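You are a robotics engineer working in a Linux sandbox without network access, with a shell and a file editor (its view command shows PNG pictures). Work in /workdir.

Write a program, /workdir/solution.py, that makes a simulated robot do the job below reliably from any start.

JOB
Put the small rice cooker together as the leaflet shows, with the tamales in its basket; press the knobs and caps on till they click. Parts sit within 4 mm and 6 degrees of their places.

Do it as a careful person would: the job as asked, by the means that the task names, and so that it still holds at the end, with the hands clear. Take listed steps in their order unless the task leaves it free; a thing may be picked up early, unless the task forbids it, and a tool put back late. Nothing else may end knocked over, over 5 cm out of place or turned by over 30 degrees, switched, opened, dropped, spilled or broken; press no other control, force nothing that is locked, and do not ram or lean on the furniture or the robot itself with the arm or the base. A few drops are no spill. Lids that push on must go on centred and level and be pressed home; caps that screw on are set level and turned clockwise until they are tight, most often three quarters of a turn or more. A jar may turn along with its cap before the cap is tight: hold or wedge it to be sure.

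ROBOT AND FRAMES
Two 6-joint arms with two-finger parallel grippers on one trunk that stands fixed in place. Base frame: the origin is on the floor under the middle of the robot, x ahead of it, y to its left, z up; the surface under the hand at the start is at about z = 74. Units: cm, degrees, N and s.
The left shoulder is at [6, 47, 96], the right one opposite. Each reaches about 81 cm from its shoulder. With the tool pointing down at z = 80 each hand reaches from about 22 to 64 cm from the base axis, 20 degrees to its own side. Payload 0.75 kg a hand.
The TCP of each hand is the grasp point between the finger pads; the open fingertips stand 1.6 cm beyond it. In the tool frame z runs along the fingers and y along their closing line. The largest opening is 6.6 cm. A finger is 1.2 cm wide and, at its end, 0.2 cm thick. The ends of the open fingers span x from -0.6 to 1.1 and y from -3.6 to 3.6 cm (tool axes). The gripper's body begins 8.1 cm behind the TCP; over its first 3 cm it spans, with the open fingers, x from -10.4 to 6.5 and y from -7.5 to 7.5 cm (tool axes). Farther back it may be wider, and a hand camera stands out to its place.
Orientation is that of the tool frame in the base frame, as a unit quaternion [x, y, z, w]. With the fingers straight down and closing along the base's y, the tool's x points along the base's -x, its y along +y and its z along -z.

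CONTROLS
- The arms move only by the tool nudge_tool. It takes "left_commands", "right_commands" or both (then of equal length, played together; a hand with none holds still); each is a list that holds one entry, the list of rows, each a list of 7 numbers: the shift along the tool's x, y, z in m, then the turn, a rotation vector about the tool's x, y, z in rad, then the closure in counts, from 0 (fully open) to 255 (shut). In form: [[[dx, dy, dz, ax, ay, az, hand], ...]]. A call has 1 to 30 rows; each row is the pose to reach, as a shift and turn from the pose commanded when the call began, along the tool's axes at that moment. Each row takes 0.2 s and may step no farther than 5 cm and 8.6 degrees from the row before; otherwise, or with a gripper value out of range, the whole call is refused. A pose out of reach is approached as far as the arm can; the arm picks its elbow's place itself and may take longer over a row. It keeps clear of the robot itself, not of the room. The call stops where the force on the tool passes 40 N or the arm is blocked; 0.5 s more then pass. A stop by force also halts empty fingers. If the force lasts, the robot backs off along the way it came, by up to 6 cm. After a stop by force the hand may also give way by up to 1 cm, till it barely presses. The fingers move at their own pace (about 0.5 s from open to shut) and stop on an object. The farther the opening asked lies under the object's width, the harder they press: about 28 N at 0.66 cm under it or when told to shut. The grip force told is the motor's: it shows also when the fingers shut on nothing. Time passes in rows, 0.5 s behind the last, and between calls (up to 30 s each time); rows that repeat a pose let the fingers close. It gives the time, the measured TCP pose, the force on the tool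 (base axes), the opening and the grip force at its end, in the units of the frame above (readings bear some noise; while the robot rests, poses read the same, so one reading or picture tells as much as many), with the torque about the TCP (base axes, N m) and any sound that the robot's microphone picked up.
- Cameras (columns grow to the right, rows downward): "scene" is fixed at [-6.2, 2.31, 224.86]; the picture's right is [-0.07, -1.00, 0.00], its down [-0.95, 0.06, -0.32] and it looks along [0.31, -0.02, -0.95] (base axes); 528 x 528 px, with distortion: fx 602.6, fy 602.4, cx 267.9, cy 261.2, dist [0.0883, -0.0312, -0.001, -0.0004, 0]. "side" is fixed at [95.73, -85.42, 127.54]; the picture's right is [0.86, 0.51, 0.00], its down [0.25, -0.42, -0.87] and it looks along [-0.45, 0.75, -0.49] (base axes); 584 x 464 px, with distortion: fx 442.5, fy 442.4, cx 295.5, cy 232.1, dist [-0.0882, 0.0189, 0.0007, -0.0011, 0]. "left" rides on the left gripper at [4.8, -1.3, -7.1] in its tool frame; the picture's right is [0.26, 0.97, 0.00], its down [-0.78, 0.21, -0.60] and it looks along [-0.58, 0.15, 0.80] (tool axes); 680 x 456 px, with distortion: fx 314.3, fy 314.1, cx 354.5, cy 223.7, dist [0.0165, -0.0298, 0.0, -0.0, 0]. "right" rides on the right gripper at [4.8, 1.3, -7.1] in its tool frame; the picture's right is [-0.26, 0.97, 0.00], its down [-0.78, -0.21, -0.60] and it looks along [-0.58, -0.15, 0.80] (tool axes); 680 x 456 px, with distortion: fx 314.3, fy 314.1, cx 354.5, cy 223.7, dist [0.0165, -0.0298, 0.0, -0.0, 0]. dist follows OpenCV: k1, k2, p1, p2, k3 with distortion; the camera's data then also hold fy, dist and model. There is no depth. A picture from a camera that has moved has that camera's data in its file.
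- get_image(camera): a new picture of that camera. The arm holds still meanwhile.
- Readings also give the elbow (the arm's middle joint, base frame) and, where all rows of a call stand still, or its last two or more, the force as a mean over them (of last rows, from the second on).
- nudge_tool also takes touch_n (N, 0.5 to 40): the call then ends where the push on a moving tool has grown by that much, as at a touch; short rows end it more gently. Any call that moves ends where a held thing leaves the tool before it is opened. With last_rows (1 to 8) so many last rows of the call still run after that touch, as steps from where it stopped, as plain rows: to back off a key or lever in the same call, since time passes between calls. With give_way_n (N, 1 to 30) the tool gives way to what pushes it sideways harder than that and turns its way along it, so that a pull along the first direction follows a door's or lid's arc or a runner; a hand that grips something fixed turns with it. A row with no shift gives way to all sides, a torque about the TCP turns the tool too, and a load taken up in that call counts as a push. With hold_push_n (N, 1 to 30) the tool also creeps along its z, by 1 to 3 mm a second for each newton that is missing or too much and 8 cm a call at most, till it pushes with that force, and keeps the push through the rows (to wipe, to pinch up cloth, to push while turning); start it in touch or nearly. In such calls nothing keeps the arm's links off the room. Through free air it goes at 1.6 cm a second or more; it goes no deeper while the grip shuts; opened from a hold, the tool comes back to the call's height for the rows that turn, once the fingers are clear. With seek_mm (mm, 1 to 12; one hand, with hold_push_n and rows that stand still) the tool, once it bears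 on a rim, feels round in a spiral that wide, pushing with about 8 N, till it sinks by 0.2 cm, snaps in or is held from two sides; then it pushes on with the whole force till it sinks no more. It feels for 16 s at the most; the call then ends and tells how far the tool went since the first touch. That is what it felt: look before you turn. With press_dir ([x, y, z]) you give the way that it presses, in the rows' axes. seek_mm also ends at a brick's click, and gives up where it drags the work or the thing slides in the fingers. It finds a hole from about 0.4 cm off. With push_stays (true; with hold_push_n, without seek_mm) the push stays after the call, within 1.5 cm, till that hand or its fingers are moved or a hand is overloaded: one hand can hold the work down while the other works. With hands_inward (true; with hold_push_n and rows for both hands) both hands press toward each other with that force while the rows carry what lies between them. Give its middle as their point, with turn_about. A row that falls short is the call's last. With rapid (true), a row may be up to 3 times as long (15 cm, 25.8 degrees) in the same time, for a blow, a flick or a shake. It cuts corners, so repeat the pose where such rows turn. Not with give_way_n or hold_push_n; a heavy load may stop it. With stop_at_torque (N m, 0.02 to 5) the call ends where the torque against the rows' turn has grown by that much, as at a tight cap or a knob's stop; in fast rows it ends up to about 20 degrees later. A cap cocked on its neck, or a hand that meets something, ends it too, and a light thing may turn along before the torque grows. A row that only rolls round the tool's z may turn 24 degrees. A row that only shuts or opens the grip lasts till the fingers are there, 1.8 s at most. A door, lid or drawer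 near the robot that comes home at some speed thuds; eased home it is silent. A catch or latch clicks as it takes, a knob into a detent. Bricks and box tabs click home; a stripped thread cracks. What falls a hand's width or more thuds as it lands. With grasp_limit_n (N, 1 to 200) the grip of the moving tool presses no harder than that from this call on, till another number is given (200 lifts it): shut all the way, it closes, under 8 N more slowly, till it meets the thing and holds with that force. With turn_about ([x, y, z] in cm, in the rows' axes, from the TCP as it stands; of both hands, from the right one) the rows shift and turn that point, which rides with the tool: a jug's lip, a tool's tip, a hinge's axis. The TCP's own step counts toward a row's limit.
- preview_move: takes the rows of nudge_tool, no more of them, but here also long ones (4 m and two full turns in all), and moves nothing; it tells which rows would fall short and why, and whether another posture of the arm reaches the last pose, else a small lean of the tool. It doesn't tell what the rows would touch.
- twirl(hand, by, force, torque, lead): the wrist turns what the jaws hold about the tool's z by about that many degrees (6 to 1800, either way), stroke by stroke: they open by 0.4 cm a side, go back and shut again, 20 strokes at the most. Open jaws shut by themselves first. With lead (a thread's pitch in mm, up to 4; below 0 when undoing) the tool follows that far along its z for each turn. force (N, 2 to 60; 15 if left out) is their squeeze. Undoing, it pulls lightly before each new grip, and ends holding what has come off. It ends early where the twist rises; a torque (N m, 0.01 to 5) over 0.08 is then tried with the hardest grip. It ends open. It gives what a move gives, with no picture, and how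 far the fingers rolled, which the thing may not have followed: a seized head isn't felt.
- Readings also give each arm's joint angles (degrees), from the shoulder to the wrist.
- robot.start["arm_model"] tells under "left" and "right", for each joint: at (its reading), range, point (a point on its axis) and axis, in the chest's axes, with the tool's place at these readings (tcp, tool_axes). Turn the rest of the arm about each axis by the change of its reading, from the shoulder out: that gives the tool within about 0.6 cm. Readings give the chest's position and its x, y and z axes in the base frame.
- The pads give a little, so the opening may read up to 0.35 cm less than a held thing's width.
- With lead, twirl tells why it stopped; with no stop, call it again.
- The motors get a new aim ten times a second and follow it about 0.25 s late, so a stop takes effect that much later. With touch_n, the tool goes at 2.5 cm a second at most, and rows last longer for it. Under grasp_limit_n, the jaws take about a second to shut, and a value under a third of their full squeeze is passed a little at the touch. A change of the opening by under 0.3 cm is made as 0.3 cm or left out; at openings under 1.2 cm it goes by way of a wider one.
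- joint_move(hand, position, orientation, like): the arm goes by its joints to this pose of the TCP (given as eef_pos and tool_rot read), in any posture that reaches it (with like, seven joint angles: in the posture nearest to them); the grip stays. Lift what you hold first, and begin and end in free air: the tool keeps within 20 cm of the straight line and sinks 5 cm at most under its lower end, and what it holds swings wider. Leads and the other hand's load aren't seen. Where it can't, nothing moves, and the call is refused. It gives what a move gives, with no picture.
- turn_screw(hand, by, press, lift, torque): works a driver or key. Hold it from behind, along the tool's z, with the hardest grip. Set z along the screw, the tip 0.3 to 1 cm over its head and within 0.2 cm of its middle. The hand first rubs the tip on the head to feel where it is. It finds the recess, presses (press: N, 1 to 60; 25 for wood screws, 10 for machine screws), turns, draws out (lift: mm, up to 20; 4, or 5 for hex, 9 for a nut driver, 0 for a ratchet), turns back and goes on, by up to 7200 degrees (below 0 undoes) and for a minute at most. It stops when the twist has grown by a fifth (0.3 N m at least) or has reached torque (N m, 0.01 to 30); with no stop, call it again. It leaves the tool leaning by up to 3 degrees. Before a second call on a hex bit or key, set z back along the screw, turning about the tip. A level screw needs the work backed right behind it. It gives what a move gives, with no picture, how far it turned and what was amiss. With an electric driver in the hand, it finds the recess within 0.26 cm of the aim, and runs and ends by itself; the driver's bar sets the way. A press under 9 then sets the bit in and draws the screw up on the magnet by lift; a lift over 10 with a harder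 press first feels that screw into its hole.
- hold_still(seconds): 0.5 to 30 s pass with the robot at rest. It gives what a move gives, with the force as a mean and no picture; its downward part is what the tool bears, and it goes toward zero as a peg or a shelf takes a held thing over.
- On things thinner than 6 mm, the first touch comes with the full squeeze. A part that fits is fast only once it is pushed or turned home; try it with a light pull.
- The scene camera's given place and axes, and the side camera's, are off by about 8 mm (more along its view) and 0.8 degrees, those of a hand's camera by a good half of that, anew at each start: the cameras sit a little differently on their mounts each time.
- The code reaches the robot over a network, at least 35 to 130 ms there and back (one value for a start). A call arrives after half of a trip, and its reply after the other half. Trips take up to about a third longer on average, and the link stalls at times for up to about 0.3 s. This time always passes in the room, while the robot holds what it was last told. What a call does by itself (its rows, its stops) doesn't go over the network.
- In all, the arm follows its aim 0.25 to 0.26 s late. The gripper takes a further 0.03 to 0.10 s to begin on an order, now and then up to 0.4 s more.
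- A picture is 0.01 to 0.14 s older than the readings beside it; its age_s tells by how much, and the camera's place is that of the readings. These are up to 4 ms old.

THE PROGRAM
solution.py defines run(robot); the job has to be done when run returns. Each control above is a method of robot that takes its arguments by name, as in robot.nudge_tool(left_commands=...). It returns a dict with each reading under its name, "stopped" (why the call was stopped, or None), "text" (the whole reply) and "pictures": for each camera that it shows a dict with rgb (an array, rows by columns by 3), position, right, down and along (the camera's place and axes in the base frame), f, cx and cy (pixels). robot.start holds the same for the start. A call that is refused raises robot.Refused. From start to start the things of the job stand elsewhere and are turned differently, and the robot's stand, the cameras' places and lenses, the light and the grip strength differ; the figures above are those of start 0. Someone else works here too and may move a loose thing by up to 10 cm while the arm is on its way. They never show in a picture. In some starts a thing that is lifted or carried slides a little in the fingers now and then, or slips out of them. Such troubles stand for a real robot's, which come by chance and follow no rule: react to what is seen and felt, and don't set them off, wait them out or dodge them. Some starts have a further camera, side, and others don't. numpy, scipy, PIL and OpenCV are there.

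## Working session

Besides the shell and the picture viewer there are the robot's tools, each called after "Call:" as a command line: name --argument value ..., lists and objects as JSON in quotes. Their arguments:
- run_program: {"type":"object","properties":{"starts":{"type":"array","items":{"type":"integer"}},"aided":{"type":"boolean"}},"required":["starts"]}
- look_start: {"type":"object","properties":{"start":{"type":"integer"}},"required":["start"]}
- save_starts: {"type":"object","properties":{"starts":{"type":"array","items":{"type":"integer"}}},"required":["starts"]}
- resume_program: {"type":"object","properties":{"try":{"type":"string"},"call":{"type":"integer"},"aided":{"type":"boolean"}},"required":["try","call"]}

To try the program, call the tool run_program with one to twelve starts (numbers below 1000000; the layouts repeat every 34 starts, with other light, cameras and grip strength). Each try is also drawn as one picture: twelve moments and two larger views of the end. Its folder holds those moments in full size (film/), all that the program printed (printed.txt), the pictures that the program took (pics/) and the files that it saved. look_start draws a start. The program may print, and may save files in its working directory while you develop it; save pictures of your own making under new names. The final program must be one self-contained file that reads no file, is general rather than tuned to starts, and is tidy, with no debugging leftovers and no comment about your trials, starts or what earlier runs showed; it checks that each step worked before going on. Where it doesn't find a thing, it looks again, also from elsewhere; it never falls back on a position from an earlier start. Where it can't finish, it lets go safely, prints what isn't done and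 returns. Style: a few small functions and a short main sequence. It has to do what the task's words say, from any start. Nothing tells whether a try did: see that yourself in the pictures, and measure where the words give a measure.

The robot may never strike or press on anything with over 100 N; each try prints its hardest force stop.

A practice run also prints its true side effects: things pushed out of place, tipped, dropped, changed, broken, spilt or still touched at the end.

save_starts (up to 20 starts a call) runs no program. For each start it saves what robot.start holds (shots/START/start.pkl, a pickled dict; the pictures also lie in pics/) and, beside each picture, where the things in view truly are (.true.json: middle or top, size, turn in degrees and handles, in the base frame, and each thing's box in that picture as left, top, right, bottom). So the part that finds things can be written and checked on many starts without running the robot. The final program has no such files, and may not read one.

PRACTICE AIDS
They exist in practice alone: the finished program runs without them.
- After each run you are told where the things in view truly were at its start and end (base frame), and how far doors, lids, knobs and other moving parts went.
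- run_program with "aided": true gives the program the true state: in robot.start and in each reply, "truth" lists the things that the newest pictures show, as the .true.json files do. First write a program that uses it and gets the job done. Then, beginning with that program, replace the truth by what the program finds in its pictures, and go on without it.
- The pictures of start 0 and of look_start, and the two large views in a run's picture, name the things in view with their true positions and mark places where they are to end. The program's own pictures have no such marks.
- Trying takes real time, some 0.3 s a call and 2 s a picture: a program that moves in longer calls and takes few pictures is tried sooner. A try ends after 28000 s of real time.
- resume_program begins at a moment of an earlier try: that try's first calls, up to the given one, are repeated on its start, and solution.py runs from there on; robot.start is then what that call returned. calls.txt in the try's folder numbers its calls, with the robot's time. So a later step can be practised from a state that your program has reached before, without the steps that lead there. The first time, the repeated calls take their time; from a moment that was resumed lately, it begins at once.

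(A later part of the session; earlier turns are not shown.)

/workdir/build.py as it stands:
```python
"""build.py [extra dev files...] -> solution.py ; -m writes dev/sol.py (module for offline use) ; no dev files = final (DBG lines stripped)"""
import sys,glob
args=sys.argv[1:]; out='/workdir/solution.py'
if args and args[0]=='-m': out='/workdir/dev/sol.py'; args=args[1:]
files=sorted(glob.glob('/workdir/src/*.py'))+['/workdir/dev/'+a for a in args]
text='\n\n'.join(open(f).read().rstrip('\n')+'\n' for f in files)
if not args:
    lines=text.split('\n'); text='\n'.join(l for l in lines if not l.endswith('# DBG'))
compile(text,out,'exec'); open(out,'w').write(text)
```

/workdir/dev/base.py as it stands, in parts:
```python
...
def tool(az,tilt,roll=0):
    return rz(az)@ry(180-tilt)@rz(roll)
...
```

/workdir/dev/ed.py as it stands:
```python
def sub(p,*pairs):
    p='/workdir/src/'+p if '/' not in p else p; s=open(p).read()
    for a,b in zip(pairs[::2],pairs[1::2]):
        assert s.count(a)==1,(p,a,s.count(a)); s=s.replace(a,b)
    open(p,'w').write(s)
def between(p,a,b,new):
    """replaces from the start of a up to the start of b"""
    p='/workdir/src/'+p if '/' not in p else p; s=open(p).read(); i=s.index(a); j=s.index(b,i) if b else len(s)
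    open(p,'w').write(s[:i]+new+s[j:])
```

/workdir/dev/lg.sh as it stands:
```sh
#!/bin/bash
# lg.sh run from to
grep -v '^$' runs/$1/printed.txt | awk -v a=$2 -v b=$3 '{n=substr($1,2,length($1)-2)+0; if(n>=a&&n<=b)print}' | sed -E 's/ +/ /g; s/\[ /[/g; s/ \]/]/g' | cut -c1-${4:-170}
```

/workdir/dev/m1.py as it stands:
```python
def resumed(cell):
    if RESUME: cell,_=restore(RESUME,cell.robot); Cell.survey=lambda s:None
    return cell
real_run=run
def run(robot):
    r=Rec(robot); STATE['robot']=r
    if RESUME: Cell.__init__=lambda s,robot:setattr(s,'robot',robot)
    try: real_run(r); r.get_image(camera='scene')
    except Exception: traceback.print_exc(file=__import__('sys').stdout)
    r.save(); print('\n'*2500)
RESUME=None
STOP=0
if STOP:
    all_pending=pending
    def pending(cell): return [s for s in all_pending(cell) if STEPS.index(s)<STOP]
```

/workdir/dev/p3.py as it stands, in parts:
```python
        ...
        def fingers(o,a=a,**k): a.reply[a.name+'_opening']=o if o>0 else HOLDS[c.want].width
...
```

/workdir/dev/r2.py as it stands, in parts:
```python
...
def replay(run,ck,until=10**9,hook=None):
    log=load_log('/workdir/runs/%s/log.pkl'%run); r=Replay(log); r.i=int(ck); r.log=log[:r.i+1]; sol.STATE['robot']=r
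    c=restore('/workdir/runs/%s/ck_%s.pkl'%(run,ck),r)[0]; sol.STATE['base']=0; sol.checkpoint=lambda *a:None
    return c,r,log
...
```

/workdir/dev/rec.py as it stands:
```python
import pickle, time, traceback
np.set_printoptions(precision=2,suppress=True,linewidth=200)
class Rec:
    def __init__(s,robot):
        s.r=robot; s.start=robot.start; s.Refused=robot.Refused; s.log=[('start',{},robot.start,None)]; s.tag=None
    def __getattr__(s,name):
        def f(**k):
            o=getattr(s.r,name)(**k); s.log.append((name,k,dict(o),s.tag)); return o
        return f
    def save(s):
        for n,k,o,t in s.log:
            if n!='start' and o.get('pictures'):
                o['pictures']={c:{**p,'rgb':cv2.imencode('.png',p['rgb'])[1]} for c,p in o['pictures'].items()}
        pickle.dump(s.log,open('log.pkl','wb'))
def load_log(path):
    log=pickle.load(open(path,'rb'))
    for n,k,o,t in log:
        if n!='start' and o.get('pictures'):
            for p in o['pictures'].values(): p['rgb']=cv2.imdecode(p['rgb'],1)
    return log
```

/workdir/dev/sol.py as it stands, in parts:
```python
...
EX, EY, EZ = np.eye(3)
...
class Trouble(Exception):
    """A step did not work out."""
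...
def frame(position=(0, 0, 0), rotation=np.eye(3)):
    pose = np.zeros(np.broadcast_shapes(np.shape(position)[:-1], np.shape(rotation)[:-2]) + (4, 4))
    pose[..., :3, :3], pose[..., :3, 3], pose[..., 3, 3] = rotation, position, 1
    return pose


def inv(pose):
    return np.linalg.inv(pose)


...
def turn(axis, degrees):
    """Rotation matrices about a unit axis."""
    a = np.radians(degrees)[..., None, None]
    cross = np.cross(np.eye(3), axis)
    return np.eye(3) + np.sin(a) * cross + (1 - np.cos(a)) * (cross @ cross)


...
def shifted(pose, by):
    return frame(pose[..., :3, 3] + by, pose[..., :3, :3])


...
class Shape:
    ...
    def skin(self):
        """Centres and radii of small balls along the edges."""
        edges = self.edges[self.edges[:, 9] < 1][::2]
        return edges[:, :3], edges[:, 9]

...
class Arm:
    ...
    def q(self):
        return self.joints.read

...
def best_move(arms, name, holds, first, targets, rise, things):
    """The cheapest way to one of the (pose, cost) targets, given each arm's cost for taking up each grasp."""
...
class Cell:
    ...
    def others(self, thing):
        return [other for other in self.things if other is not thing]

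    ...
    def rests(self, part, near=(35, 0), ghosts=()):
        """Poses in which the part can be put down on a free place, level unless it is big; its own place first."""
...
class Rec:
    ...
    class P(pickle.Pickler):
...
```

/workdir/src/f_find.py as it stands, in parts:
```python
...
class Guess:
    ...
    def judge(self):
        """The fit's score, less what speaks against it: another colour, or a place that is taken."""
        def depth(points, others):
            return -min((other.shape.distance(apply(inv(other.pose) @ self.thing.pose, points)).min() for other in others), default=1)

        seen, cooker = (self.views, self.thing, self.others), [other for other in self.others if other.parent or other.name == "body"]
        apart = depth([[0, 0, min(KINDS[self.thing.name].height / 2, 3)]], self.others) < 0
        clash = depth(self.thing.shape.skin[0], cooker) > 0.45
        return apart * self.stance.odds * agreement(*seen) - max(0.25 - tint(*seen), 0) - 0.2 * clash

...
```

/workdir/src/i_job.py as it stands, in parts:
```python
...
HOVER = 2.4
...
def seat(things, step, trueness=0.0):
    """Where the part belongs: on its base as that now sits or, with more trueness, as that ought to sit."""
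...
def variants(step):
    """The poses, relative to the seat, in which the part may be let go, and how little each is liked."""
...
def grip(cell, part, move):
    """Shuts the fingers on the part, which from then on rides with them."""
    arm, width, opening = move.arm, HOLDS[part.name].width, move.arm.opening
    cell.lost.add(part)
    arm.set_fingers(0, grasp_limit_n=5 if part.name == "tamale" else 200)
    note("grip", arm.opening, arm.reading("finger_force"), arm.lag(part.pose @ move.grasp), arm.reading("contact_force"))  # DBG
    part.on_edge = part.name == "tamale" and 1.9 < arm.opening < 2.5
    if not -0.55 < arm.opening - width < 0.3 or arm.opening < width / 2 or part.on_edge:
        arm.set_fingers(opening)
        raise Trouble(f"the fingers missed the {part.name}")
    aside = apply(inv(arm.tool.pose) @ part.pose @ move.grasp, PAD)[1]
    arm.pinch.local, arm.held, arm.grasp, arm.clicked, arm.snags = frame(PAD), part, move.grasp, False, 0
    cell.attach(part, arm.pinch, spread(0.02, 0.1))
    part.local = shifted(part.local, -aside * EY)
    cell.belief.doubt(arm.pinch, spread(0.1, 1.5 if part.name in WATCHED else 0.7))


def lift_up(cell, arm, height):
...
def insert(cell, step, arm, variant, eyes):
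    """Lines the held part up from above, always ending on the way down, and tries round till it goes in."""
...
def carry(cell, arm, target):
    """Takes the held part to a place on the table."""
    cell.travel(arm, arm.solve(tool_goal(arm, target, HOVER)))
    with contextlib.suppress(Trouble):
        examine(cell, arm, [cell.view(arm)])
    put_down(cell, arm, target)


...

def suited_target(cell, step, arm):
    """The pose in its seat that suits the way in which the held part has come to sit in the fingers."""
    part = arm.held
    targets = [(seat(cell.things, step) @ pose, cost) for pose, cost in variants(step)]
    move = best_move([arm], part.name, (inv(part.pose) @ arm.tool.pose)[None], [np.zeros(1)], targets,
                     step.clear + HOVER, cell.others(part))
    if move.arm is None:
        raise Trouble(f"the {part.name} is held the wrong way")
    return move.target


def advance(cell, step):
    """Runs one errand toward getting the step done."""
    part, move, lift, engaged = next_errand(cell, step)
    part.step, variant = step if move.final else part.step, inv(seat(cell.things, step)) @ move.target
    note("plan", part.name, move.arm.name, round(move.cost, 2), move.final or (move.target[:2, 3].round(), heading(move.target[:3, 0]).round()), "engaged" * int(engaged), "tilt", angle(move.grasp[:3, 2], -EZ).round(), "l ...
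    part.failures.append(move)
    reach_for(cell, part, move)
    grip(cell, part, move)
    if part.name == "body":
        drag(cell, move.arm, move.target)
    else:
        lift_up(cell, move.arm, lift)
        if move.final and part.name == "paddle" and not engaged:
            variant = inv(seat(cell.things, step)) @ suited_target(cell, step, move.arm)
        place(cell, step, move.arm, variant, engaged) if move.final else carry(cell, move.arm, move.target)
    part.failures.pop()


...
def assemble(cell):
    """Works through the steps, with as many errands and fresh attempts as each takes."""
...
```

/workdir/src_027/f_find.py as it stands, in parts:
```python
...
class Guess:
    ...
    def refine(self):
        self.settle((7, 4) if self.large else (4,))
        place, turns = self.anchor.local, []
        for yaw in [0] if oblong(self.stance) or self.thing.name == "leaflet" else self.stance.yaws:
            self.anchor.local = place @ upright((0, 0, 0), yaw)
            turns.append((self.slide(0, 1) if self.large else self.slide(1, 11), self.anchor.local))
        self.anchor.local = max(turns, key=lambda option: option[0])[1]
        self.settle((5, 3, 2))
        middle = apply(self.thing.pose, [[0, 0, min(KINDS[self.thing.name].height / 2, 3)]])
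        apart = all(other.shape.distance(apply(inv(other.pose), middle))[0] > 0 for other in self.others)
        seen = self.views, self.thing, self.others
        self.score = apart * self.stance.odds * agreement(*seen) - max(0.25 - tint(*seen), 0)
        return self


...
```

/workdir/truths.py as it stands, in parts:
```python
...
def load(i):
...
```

```bash
cd /workdir; python - <<'E'
import sys; sys.path.insert(0,'dev')
from ed import *
sub('i_job.py','''    part.on_edge = part.name == "tamale" and 1.9 < arm.opening < 2.5
    if not -0.55 < arm.opening - width < 0.3 or arm.opening < width / 2 or part.on_edge:
''','''    if not -0.7 < arm.opening - width < 0.3 or arm.opening < width / 2:
''')
between('i_job.py','def suited_target(','def advance(','''def suited_target(cell, arm, targets, rise):
    """Of the (pose, cost) targets, the one that suits the way in which the held part has come to sit in the fingers."""
    part = arm.held
    move = best_move([arm], part.name, (inv(part.pose) @ arm.tool.pose)[None], [np.zeros(1)], targets, rise, cell.others(part))
    if move.arm is None:
        raise Trouble(f"the {part.name} is held the wrong way")
    return move.target


def topple(cell, arm):
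    """Lets a tamale that was taken up standing on its narrow side go aslant, so that it comes to lie flat."""
    arm.move(shifted(arm.tool.pose, 2 * EZ))
    rolls = [frame(2.7 * EZ, turn(EX, roll)) @ frame(-1.14 * EZ) for roll in (52, -52)]
    targets = [(rest @ roll, 0.003 * i) for i, rest in enumerate(cell.rests(arm.held)[:300]) for roll in rolls]
    part, target = arm.held, suited_target(cell, arm, targets, HOVER)
    carry(cell, arm, target)
    cell.lost.add(part)


''')
sub('i_job.py','''    else:
        lift_up(cell, move.arm, lift)
        if move.final and part.name == "paddle" and not engaged:
            variant = inv(seat(cell.things, step)) @ suited_target(cell, step, move.arm)
''','''    elif part.name == "tamale" and move.arm.opening < 2.5:
        topple(cell, move.arm)
    else:
        lift_up(cell, move.arm, lift)
        if move.final and part.name == "paddle" and not engaged:
            targets = [(seat(cell.things, step) @ pose, cost) for pose, cost in variants(step)]
            variant = inv(seat(cell.things, step)) @ suited_target(cell, move.arm, targets, step.clear + HOVER)
''')
sub('f_find.py','''        seen, cooker = (self.views, self.thing, self.others), [other for other in self.others if other.parent or other.name == "body"]
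''','''        seen = self.views, self.thing, self.others
        sure = [other for other in self.others if other.parent or other.name in ("body", self.thing.name)]
''','depth(self.thing.shape.skin[0], cooker)','depth(self.thing.shape.skin[0], sure)')
s=open('dev/m1.py').read()
s=s.replace("RESUME=None","""RESUME=None
_next=next_errand; _recover=recover
def limited(f):
    def g(cell,*a):
        if len(cell.robot.log)>1150: raise RuntimeError('call limit')
        return f(cell,*a)
    return g
next_errand=limited(_next); recover=limited(_recover)""")
open('dev/m1.py','w').write(s)
E
python build.py -m rec.py dbg.py; cd dev; cat > u4.py <<'E'
"""replay up to a call: u4.py run ck until"""
from r2 import *
import os; os.chdir('/tmp')
run,ck,until=sys.argv[1],sys.argv[2],int(sys.argv[3])
c,r,log=replay(run,ck)
class Done(Exception): pass
N=sol.note
def note(*a):
    N(*a)
    if r.i>=until: raise Done
sol.note=note
try: assemble(c)
except Done: pass
E
export OMP_NUM_THREADS=1; python u4.py 028_start225 423 432; ls ../runs/026_start210/ck_*|tr '\n' ' ';  ls ../runs/023_start82/ck_*|tr '\n' ' '
```

```text
[423] plan inner lid right 0.03 True  tilt 30.0 lean 0.0 -0.0 -0.1 roll 0.0
[427] pick inner lid 0.50/0.54  | err [ 0.   -0.04 -0.09] T0
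[429] pick inner lid 0.57/0.24  | err [ 0.03 -0.06 -0.09] T0
[430] grip 1.5 26.2 [ 0.22 -0.03  0.07] [-5.6, -3.9, 3.1]
[432] held inner lid 0.53/0.39  | err [-0.01 -0.08 -0.07] T0 hand [0.99 0.   1.58] [-0.2 -0.6  0.8]
../runs/026_start210/ck_106.pkl ../runs/026_start210/ck_131.pkl ../runs/026_start210/ck_170.pkl ../runs/026_start210/ck_191.pkl ../runs/026_start210/ck_197.pkl ../runs/026_start210/ck_229.pkl ../runs/026_start210/ck_260.pkl ../runs/026_start210/ck_293.pkl ../runs/026_start210/ck_314.pkl ../runs/026_start210/ck_339.pkl ../runs/026_start210/ck_37.pkl ../runs/026_start210/ck_376.pkl ../runs/026_start210/ck_408.pkl ../runs/026_start210/ck_441.pkl ../runs/026_start210/ck_480.pkl ../runs/026_start210/ck_514.pkl ../runs/026_start210/ck_52.pkl ../runs/026_start210/ck_536.pkl ../runs/026_start210/ck_560.pkl ../runs/026_start210/ck_585.pkl ../runs/026_start210/ck_607.pkl ../runs/026_start210/ck_630.pkl ../runs/026_start210/ck_663.pkl ../runs/026_start210/ck_71.pkl ../runs/026_start210/ck_78.pkl ../runs/023_start82/ck_122.pkl ../runs/023_start82/ck_153.pkl ../runs/023_start82/ck_187.pkl ../runs/023_start82/ck_217.pkl ../runs/023_start82/ck_238.pkl ../runs/023_start82/ck_256.pkl ../runs/023_start82/ck_284.pkl ../runs/023_start82/ck_302.pkl ../runs/023_start82/ck_330.pkl ../runs/023_start82/ck_363.pkl ../runs/023_start82/ck_37.pkl ../runs/023_start82/ck_401.pkl ../runs/023_start82/ck_423.pkl ../runs/023_start82/ck_450.pkl ../runs/023_start82/ck_476.pkl ../runs/023_start82/ck_499.pkl ../runs/023_start82/ck_52.pkl ../runs/023_start82/ck_524.pkl ../runs/023_start82/ck_532.pkl ../runs/023_start82/ck_569.pkl ../runs/023_start82/ck_65.pkl ../runs/023_start82/ck_72.pkl ../runs/023_start82/ck_97.pkl 
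```

```bash
cd /workdir; sed -i 's/if not -0.7 < arm.opening - width/if not -0.6 < arm.opening - width/' src/i_job.py; python build.py -m rec.py dbg.py; cd dev; export OMP_NUM_THREADS=1; python u4.py 026_start210 441 451 2>&1 | tail -3; python u4.py 023_start82 330 342 2>&1 | tail -3; cd ..; sed -i "s#^RESUME=None#RESUME='/workdir/runs/028_start223/ck_259.pkl'#; s/^STOP=0/STOP=5/" dev/m1.py; ls runs/028_start223/ck_259.pkl; python build.py rec.py dbg.py m1.py
```

```text
[448] pick inner lid 0.62/0.34  | err [ 0.34  0.02 -0.05] T0
[449] grip 1.5 32.4 [-0.06  0.07 -0.06] [0.7, -0.4, 3.0]
[451] held inner lid 0.44/0.27  | err [ 0.33  0.07 -0.01] T0 hand [ 1.18 -0.02  1.35] [ 0.2  0.1 -0.2]
[339] pick inner lid 0.59/0.20  | err [ 0.19  0.22 -0.08] T0
[340] grip 1.51 32.7 [-0.12  0.03  0.03] [-1.9, -0.8, 3.7]
[342] held inner lid 0.47/0.38  | err [ 0.18  0.2  -0.12] T0 hand [ 0.65 -0.01  1.22] [ 0.4 -0.2 -0.2]
runs/028_start223/ck_259.pkl
```

Call:
resume_program --try "028_start223" --call 259 --aided true

```text
start 223: the program ran to its end; ended at 621 s after 98 calls; force stops 0; side effects: none; picture: runs/029_start223/film.png
truly, at the start (base frame, cm): small cooker body middle [47.7, -0.7, 79.7], turned -88.0 degrees; small inner pot middle [54.8, 23.6, 79.1], turned -87.0 degrees; steamer basket middle [62.7, -24.8, 76.9], turned 169.0 degrees; tamale middle [29.7, 19.2, 75.4], turned 95.0 degrees; tamale middle [37.8, 19.3, 75.5], turned -87.0 degrees; tamale middle [42.9, 19.5, 75.5], turned -87.0 degrees; inner lid middle [39.2, -42.4, 77.0], turned 86.0 degrees; outer lid middle [38.8, 36.2, 76.4], turned -87.0 degrees; float valve middle [60.1, 44.9, 75.7], turned -56.0 degrees; drip cup middle [34.3, -23.4, 76.8], turned 2.0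 degrees; paddle holder middle [30.5, -3.6, 77.0], turned -12.0 degrees; rice paddle middle [55.5, -44.1, 82.9], turned 41.0 degrees; lid knob middle [51.8, 35.6, 75.5], turned 152.0 degrees; vent cap middle [53.7, -53.8, 74.8], turned -57.0 degrees; timer knob middle [31.0, -12.4, 74.9], turned 30.0 degrees; button cap middle [65.1, 41.9, 74.8], turned -160.0 degrees
truly, at the end (base frame, cm): small cooker body middle [47.8, -0.8, 79.7], turned -88.0 degrees; small inner pot middle [50.5, -0.6, 82.7], turned -36.0 degrees; steamer basket middle [50.4, -0.5, 89.1], turned 89.0 degrees; tamale middle [54.6, -0.7, 89.0], turned -91.0 degrees; tamale middle [37.8, 19.3, 75.5], turned -87.0 degrees; tamale middle [42.9, 19.6, 75.5], turned -87.0 degrees; inner lid middle [39.2, -42.4, 77.0], turned 86.0 degrees; outer lid middle [38.8, 36.2, 76.4], turned -87.0 degrees; float valve middle [60.1, 44.9, 75.7], turned -56.0 degrees; drip cup middle [34.3, -23.4, 76.8], turned 2.0 degrees; paddle holder middle [30.5, -3.6, 77.0], turned -12.0 degrees; rice paddle middle [55.5, -44.1, 82.9], turned 41.0 degrees; lid knob middle [51.8, 35.6, 75.5], turned 152.0 degrees; vent cap middle [53.7, -53.8, 74.8], turned -57.0 degrees; timer knob middle [37.5, 1.2, 78.9], turned -56.0 degrees; button cap middle [37.7, -4.0, 78.8], turned 123.0 degrees
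```

```bash
cd /workdir; dev/lg.sh 029_start223 0 900 170 | grep -v -E "cooker|checkpoint|over" | head -50
```

```text
[259] plan tamale left 4.76 True tilt 42.0 lean 0.0 0.4 -1.4 roll 14.0
[264] pick tamale 0.33/0.19 | err [-0.45 -0.1 0.16] T90 dy-0
[267] pick tamale 0.24/0.14 | err [-0.39 -0.09 0.2] T90 dy-0
[268] grip 2.24 4.5 [-0.12 0.43 -0.2] [-0.1, 0.9, 2.8]
[273] held tamale 0.28/0.12 | err [-0.24 -0.1 0.13] T52 dy2 hand [0.05 -0.12 0.08] [0.1 0.4 -0.3]
[285] search tamale 2 0.62 [53.82 22.17 74.03] 1.0
[285] plan tamale left 3.62 True tilt 41.0 lean 0.0 0.4 0.4 roll 7.0
[289] pick tamale 0.66/0.09 | err [0.12 0.14 -0.1] T0 dy-1
[293] pick tamale 0.69/0.13 | err [0.04 0.09 -0.08] T0 dy-1
[294] grip 2.69 4.1 [-0.1 0.03 -0.19] [2.2, -0.3, 0.2]
[296] held tamale 0.54/0.23 | err [0.01 0.13 -0.12] T6 dy0 hand [-0.1 0.04 -0.04] [-0.3 -0.3 -0.]
[302] held tamale 0.75/0.24 | err [-0.09 -0.01 -0.04] T6 dy1 hand [-0.05 0.01 -0.13] [-0.2 0.2 -0.3]
[305] held tamale 0.67/0.17 | err [-0.21 -0.05 -0.1] T6 dy0 hand [-0.02 0. -0.14] [-0. -0.1 -0.5]
[307] down tamale 0.00 off [0.15 -0.05 0.49] t0.1 y0.3 hand [-0.02 0. -0.14] [-0. -0.1 -0.5]
[309] held tamale 0.42/0.11 | err [-0.21 -0.09 -0.01] T6 dy1 hand [-0.03 -0.01 -0.16] [-0.1 0.1 -0.7]
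[313] held tamale 0.46/0.09 | err [-0.04 -0.02 -0.09] T7 dy1 hand [-0.13 0.01 -0.04] [-0.2 0.1 -0.7]
[317] held tamale 0.50/0.13 | err [-0.07 0.06 -0.05] T6 dy1 hand [-0.09 0.04 -0.1] [0.3 -0.2 -0.9]
[321] placed tamale 0.73/0.44 off [-0.16 -0. -0.08] t0.3 y3.1 | err [-0.19 0.03 -0.15] T0 dy-0 z1.2
[321] final tamale 0.84 off [-0.18 -0.01 -0.05] t0.4 y2.8 | err [-0.18 0.03 -0.12] T0 dy-0 z1.2
[321] plan tamale left 4.69 True engaged tilt 33.0 lean 0.0 0.4 1.2 roll 14.0
[326] pick tamale 0.71/0.40 | err [0.08 0.08 -0.15] T0 dy-0
[330] pick tamale 0.65/0.06 | err [0.08 0.08 -0.15] T0 dy-0
[331] grip 2.87 4.1 [0.07 0.16 0.03] [0.2, 0.4, -0.2]
[333] held tamale 0.65/0.04 | err [0.1 0.06 -0.11] T1 dy-0 hand [0.03 0.03 0.06] [0.5 -0.6 0.4]
[336] held tamale 0.66/0.19 | err [0.01 0.04 -0.13] T1 dy-0 hand [0.05 0.02 0.02] [0.7 -0.5 0.3]
[340] held tamale 0.64/0.13 | err [-0.12 0.03 -0.15] T1 dy-0 hand [0.04 0.03 0.05] [0.9 -0.7 0.1]
[344] held tamale 0.66/0.14 | err [-0.11 0.09 -0.21] T1 dy-1 hand [0.04 0.03 0.06] [1.1 -0.8 -0.1]
[348] placed tamale 0.73/0.39 off [0.01 0.08 -0.15] t0.7 y0.3 | err [-0.15 0.11 -0.21] T0 dy-1 z1.2
[348] final tamale 0.51 off [-0.01 0.06 -0.07] t0.4 y0.1 | err [-0.15 0.09 -0.14] T0 dy-0 z1.2
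Not done, or not well in place: tamale, tamale, inner lid, outer lid, float valve, vent cap, lid knob, paddle holder, drip cup, paddle.
```

```bash
cd /workdir; cat truths.py | head -30; python - <<'E'
import json,glob,numpy as np
rng=np.random.default_rng(0); P=[]; far=[]
lim={'steamer basket':81,'small inner pot':80,'small cooker body':80}
for s in range(34):
    T={}
    for f in glob.glob('shots/%d/pics/*.true.json'%s):
        d=json.load(open(f)); d=d if isinstance(d,list) else d.get('things') or d.get('truth')
        for x in d:
            if 'mat' in x['name']: continue
            T[(x['name'],round(x['centre'][0]),round(x['centre'][1]))]=x
    p=[]
    for x in T.values():
        c=np.array(x['centre'][:2]); a=rng.uniform(0,7,2000); q=c+rng.uniform(4,10,2000)[:,None]*np.c_[np.cos(a),np.sin(a)]
        r=np.hypot(q[:,0]-6,47-abs(q[:,1])); p.append((r>lim.get(x['name'],74.3)).mean())
        if p[-1]>.02: far.append((s,x['name'],round(np.hypot(c[0]-6,47-abs(c[1]))),round(p[-1],2)))
    P.append(np.mean(p))
print(np.mean(P),far)
E
```

```text
import json,glob
def load(i):
    T={}
    for c in ['scene','left','right','side']:
        try: d=json.load(open(f'shots/{i}/pics/000_{c}.true.json'))
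        except: continue
        for t in d['things']:
            key=(t['name'],tuple(t['centre']))
            T[key]=t
    return list(T.values())
if __name__=='__main__':
    import collections
    by=collections.defaultdict(list)
    for i in range(34):
        for t in load(i): by[t['name']].append((i,t))
    import numpy as np
    for n,l in by.items():
        print(n,len(l),set(tuple(t['size']) for i,t in l), set(k for i,t in l for k in t))
        print('   ',' '.join(f"{i}:({t['centre'][0]:.0f},{t['centre'][1]:.0f}|{t['yaw']:.0f}{'|t%d'%t['tilt'] if t['tilt'] else ''})" for i,t in l))
        print('   z',sorted(set(t['foot_top_z'][0] for i,t in l)))
0.011071691176470588 [(3, 'rice paddle', 71, np.float64(0.38)), (4, 'vent cap', 69, np.float64(0.26)), (5, 'paddle holder', 70, np.float64(0.31)), (5, 'vent cap', 66, np.float64(0.05)), (7, 'float valve', 73, np.float64(0.32)), (7, 'rice paddle', 68, np.float64(0.17)), (7, 'vent cap', 68, np.float64(0.14)), (10, 'rice paddle', 70, np.float64(0.31)), (12, 'float valve', 72, np.float64(0.47)), (13, 'vent cap', 67, np.float64(0.08)), (16, 'rice paddle', 69, np.float64(0.21)), (18, 'rice paddle', 66, np.float64(0.07)), (18, 'vent cap', 72, np.float64(0.45)), (20, 'button cap', 69, np.float64(0.15)), (25, 'rice paddle', 72, np.float64(0.44)), (26, 'vent cap', 71, np.float64(0.39)), (27, 'vent cap', 68, np.float64(0.2)), (28, 'vent cap', 72, np.float64(0.46)), (29, 'vent cap', 68, np.float64(0.16)), (31, 'paddle holder', 73, np.float64(0.5)), (31, 'rice paddle', 67, np.float64(0.12)), (31, 'vent cap', 67, np.float64(0.12)), (32, 'rice paddle', 67, np.float64(0.1)), (33, 'paddle holder', 67, np.float64(0.11))]
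```

```bash
cd /workdir; sed -i "s#^RESUME='.*#RESUME=None#; s/^STOP=5/STOP=0/" dev/m1.py; python build.py rec.py dbg.py m1.py; tail -22 solution.py
```

```text
def resumed(cell):
    if RESUME: cell,_=restore(RESUME,cell.robot); Cell.survey=lambda s:None
    return cell
real_run=run
def run(robot):
    r=Rec(robot); STATE['robot']=r
    if RESUME: Cell.__init__=lambda s,robot:setattr(s,'robot',robot)
    try: real_run(r); r.get_image(camera='scene')
    except Exception: traceback.print_exc(file=__import__('sys').stdout)
    r.save(); print('\n'*2500)
RESUME=None
_next=next_errand; _recover=recover
def limited(f):
    def g(cell,*a):
        if len(cell.robot.log)>1150: raise RuntimeError('call limit')
        return f(cell,*a)
    return g
next_errand=limited(_next); recover=limited(_recover)
STOP=0
if STOP:
    all_pending=pending
    def pending(cell): return [s for s in all_pending(cell) if STEPS.index(s)<STOP]
```

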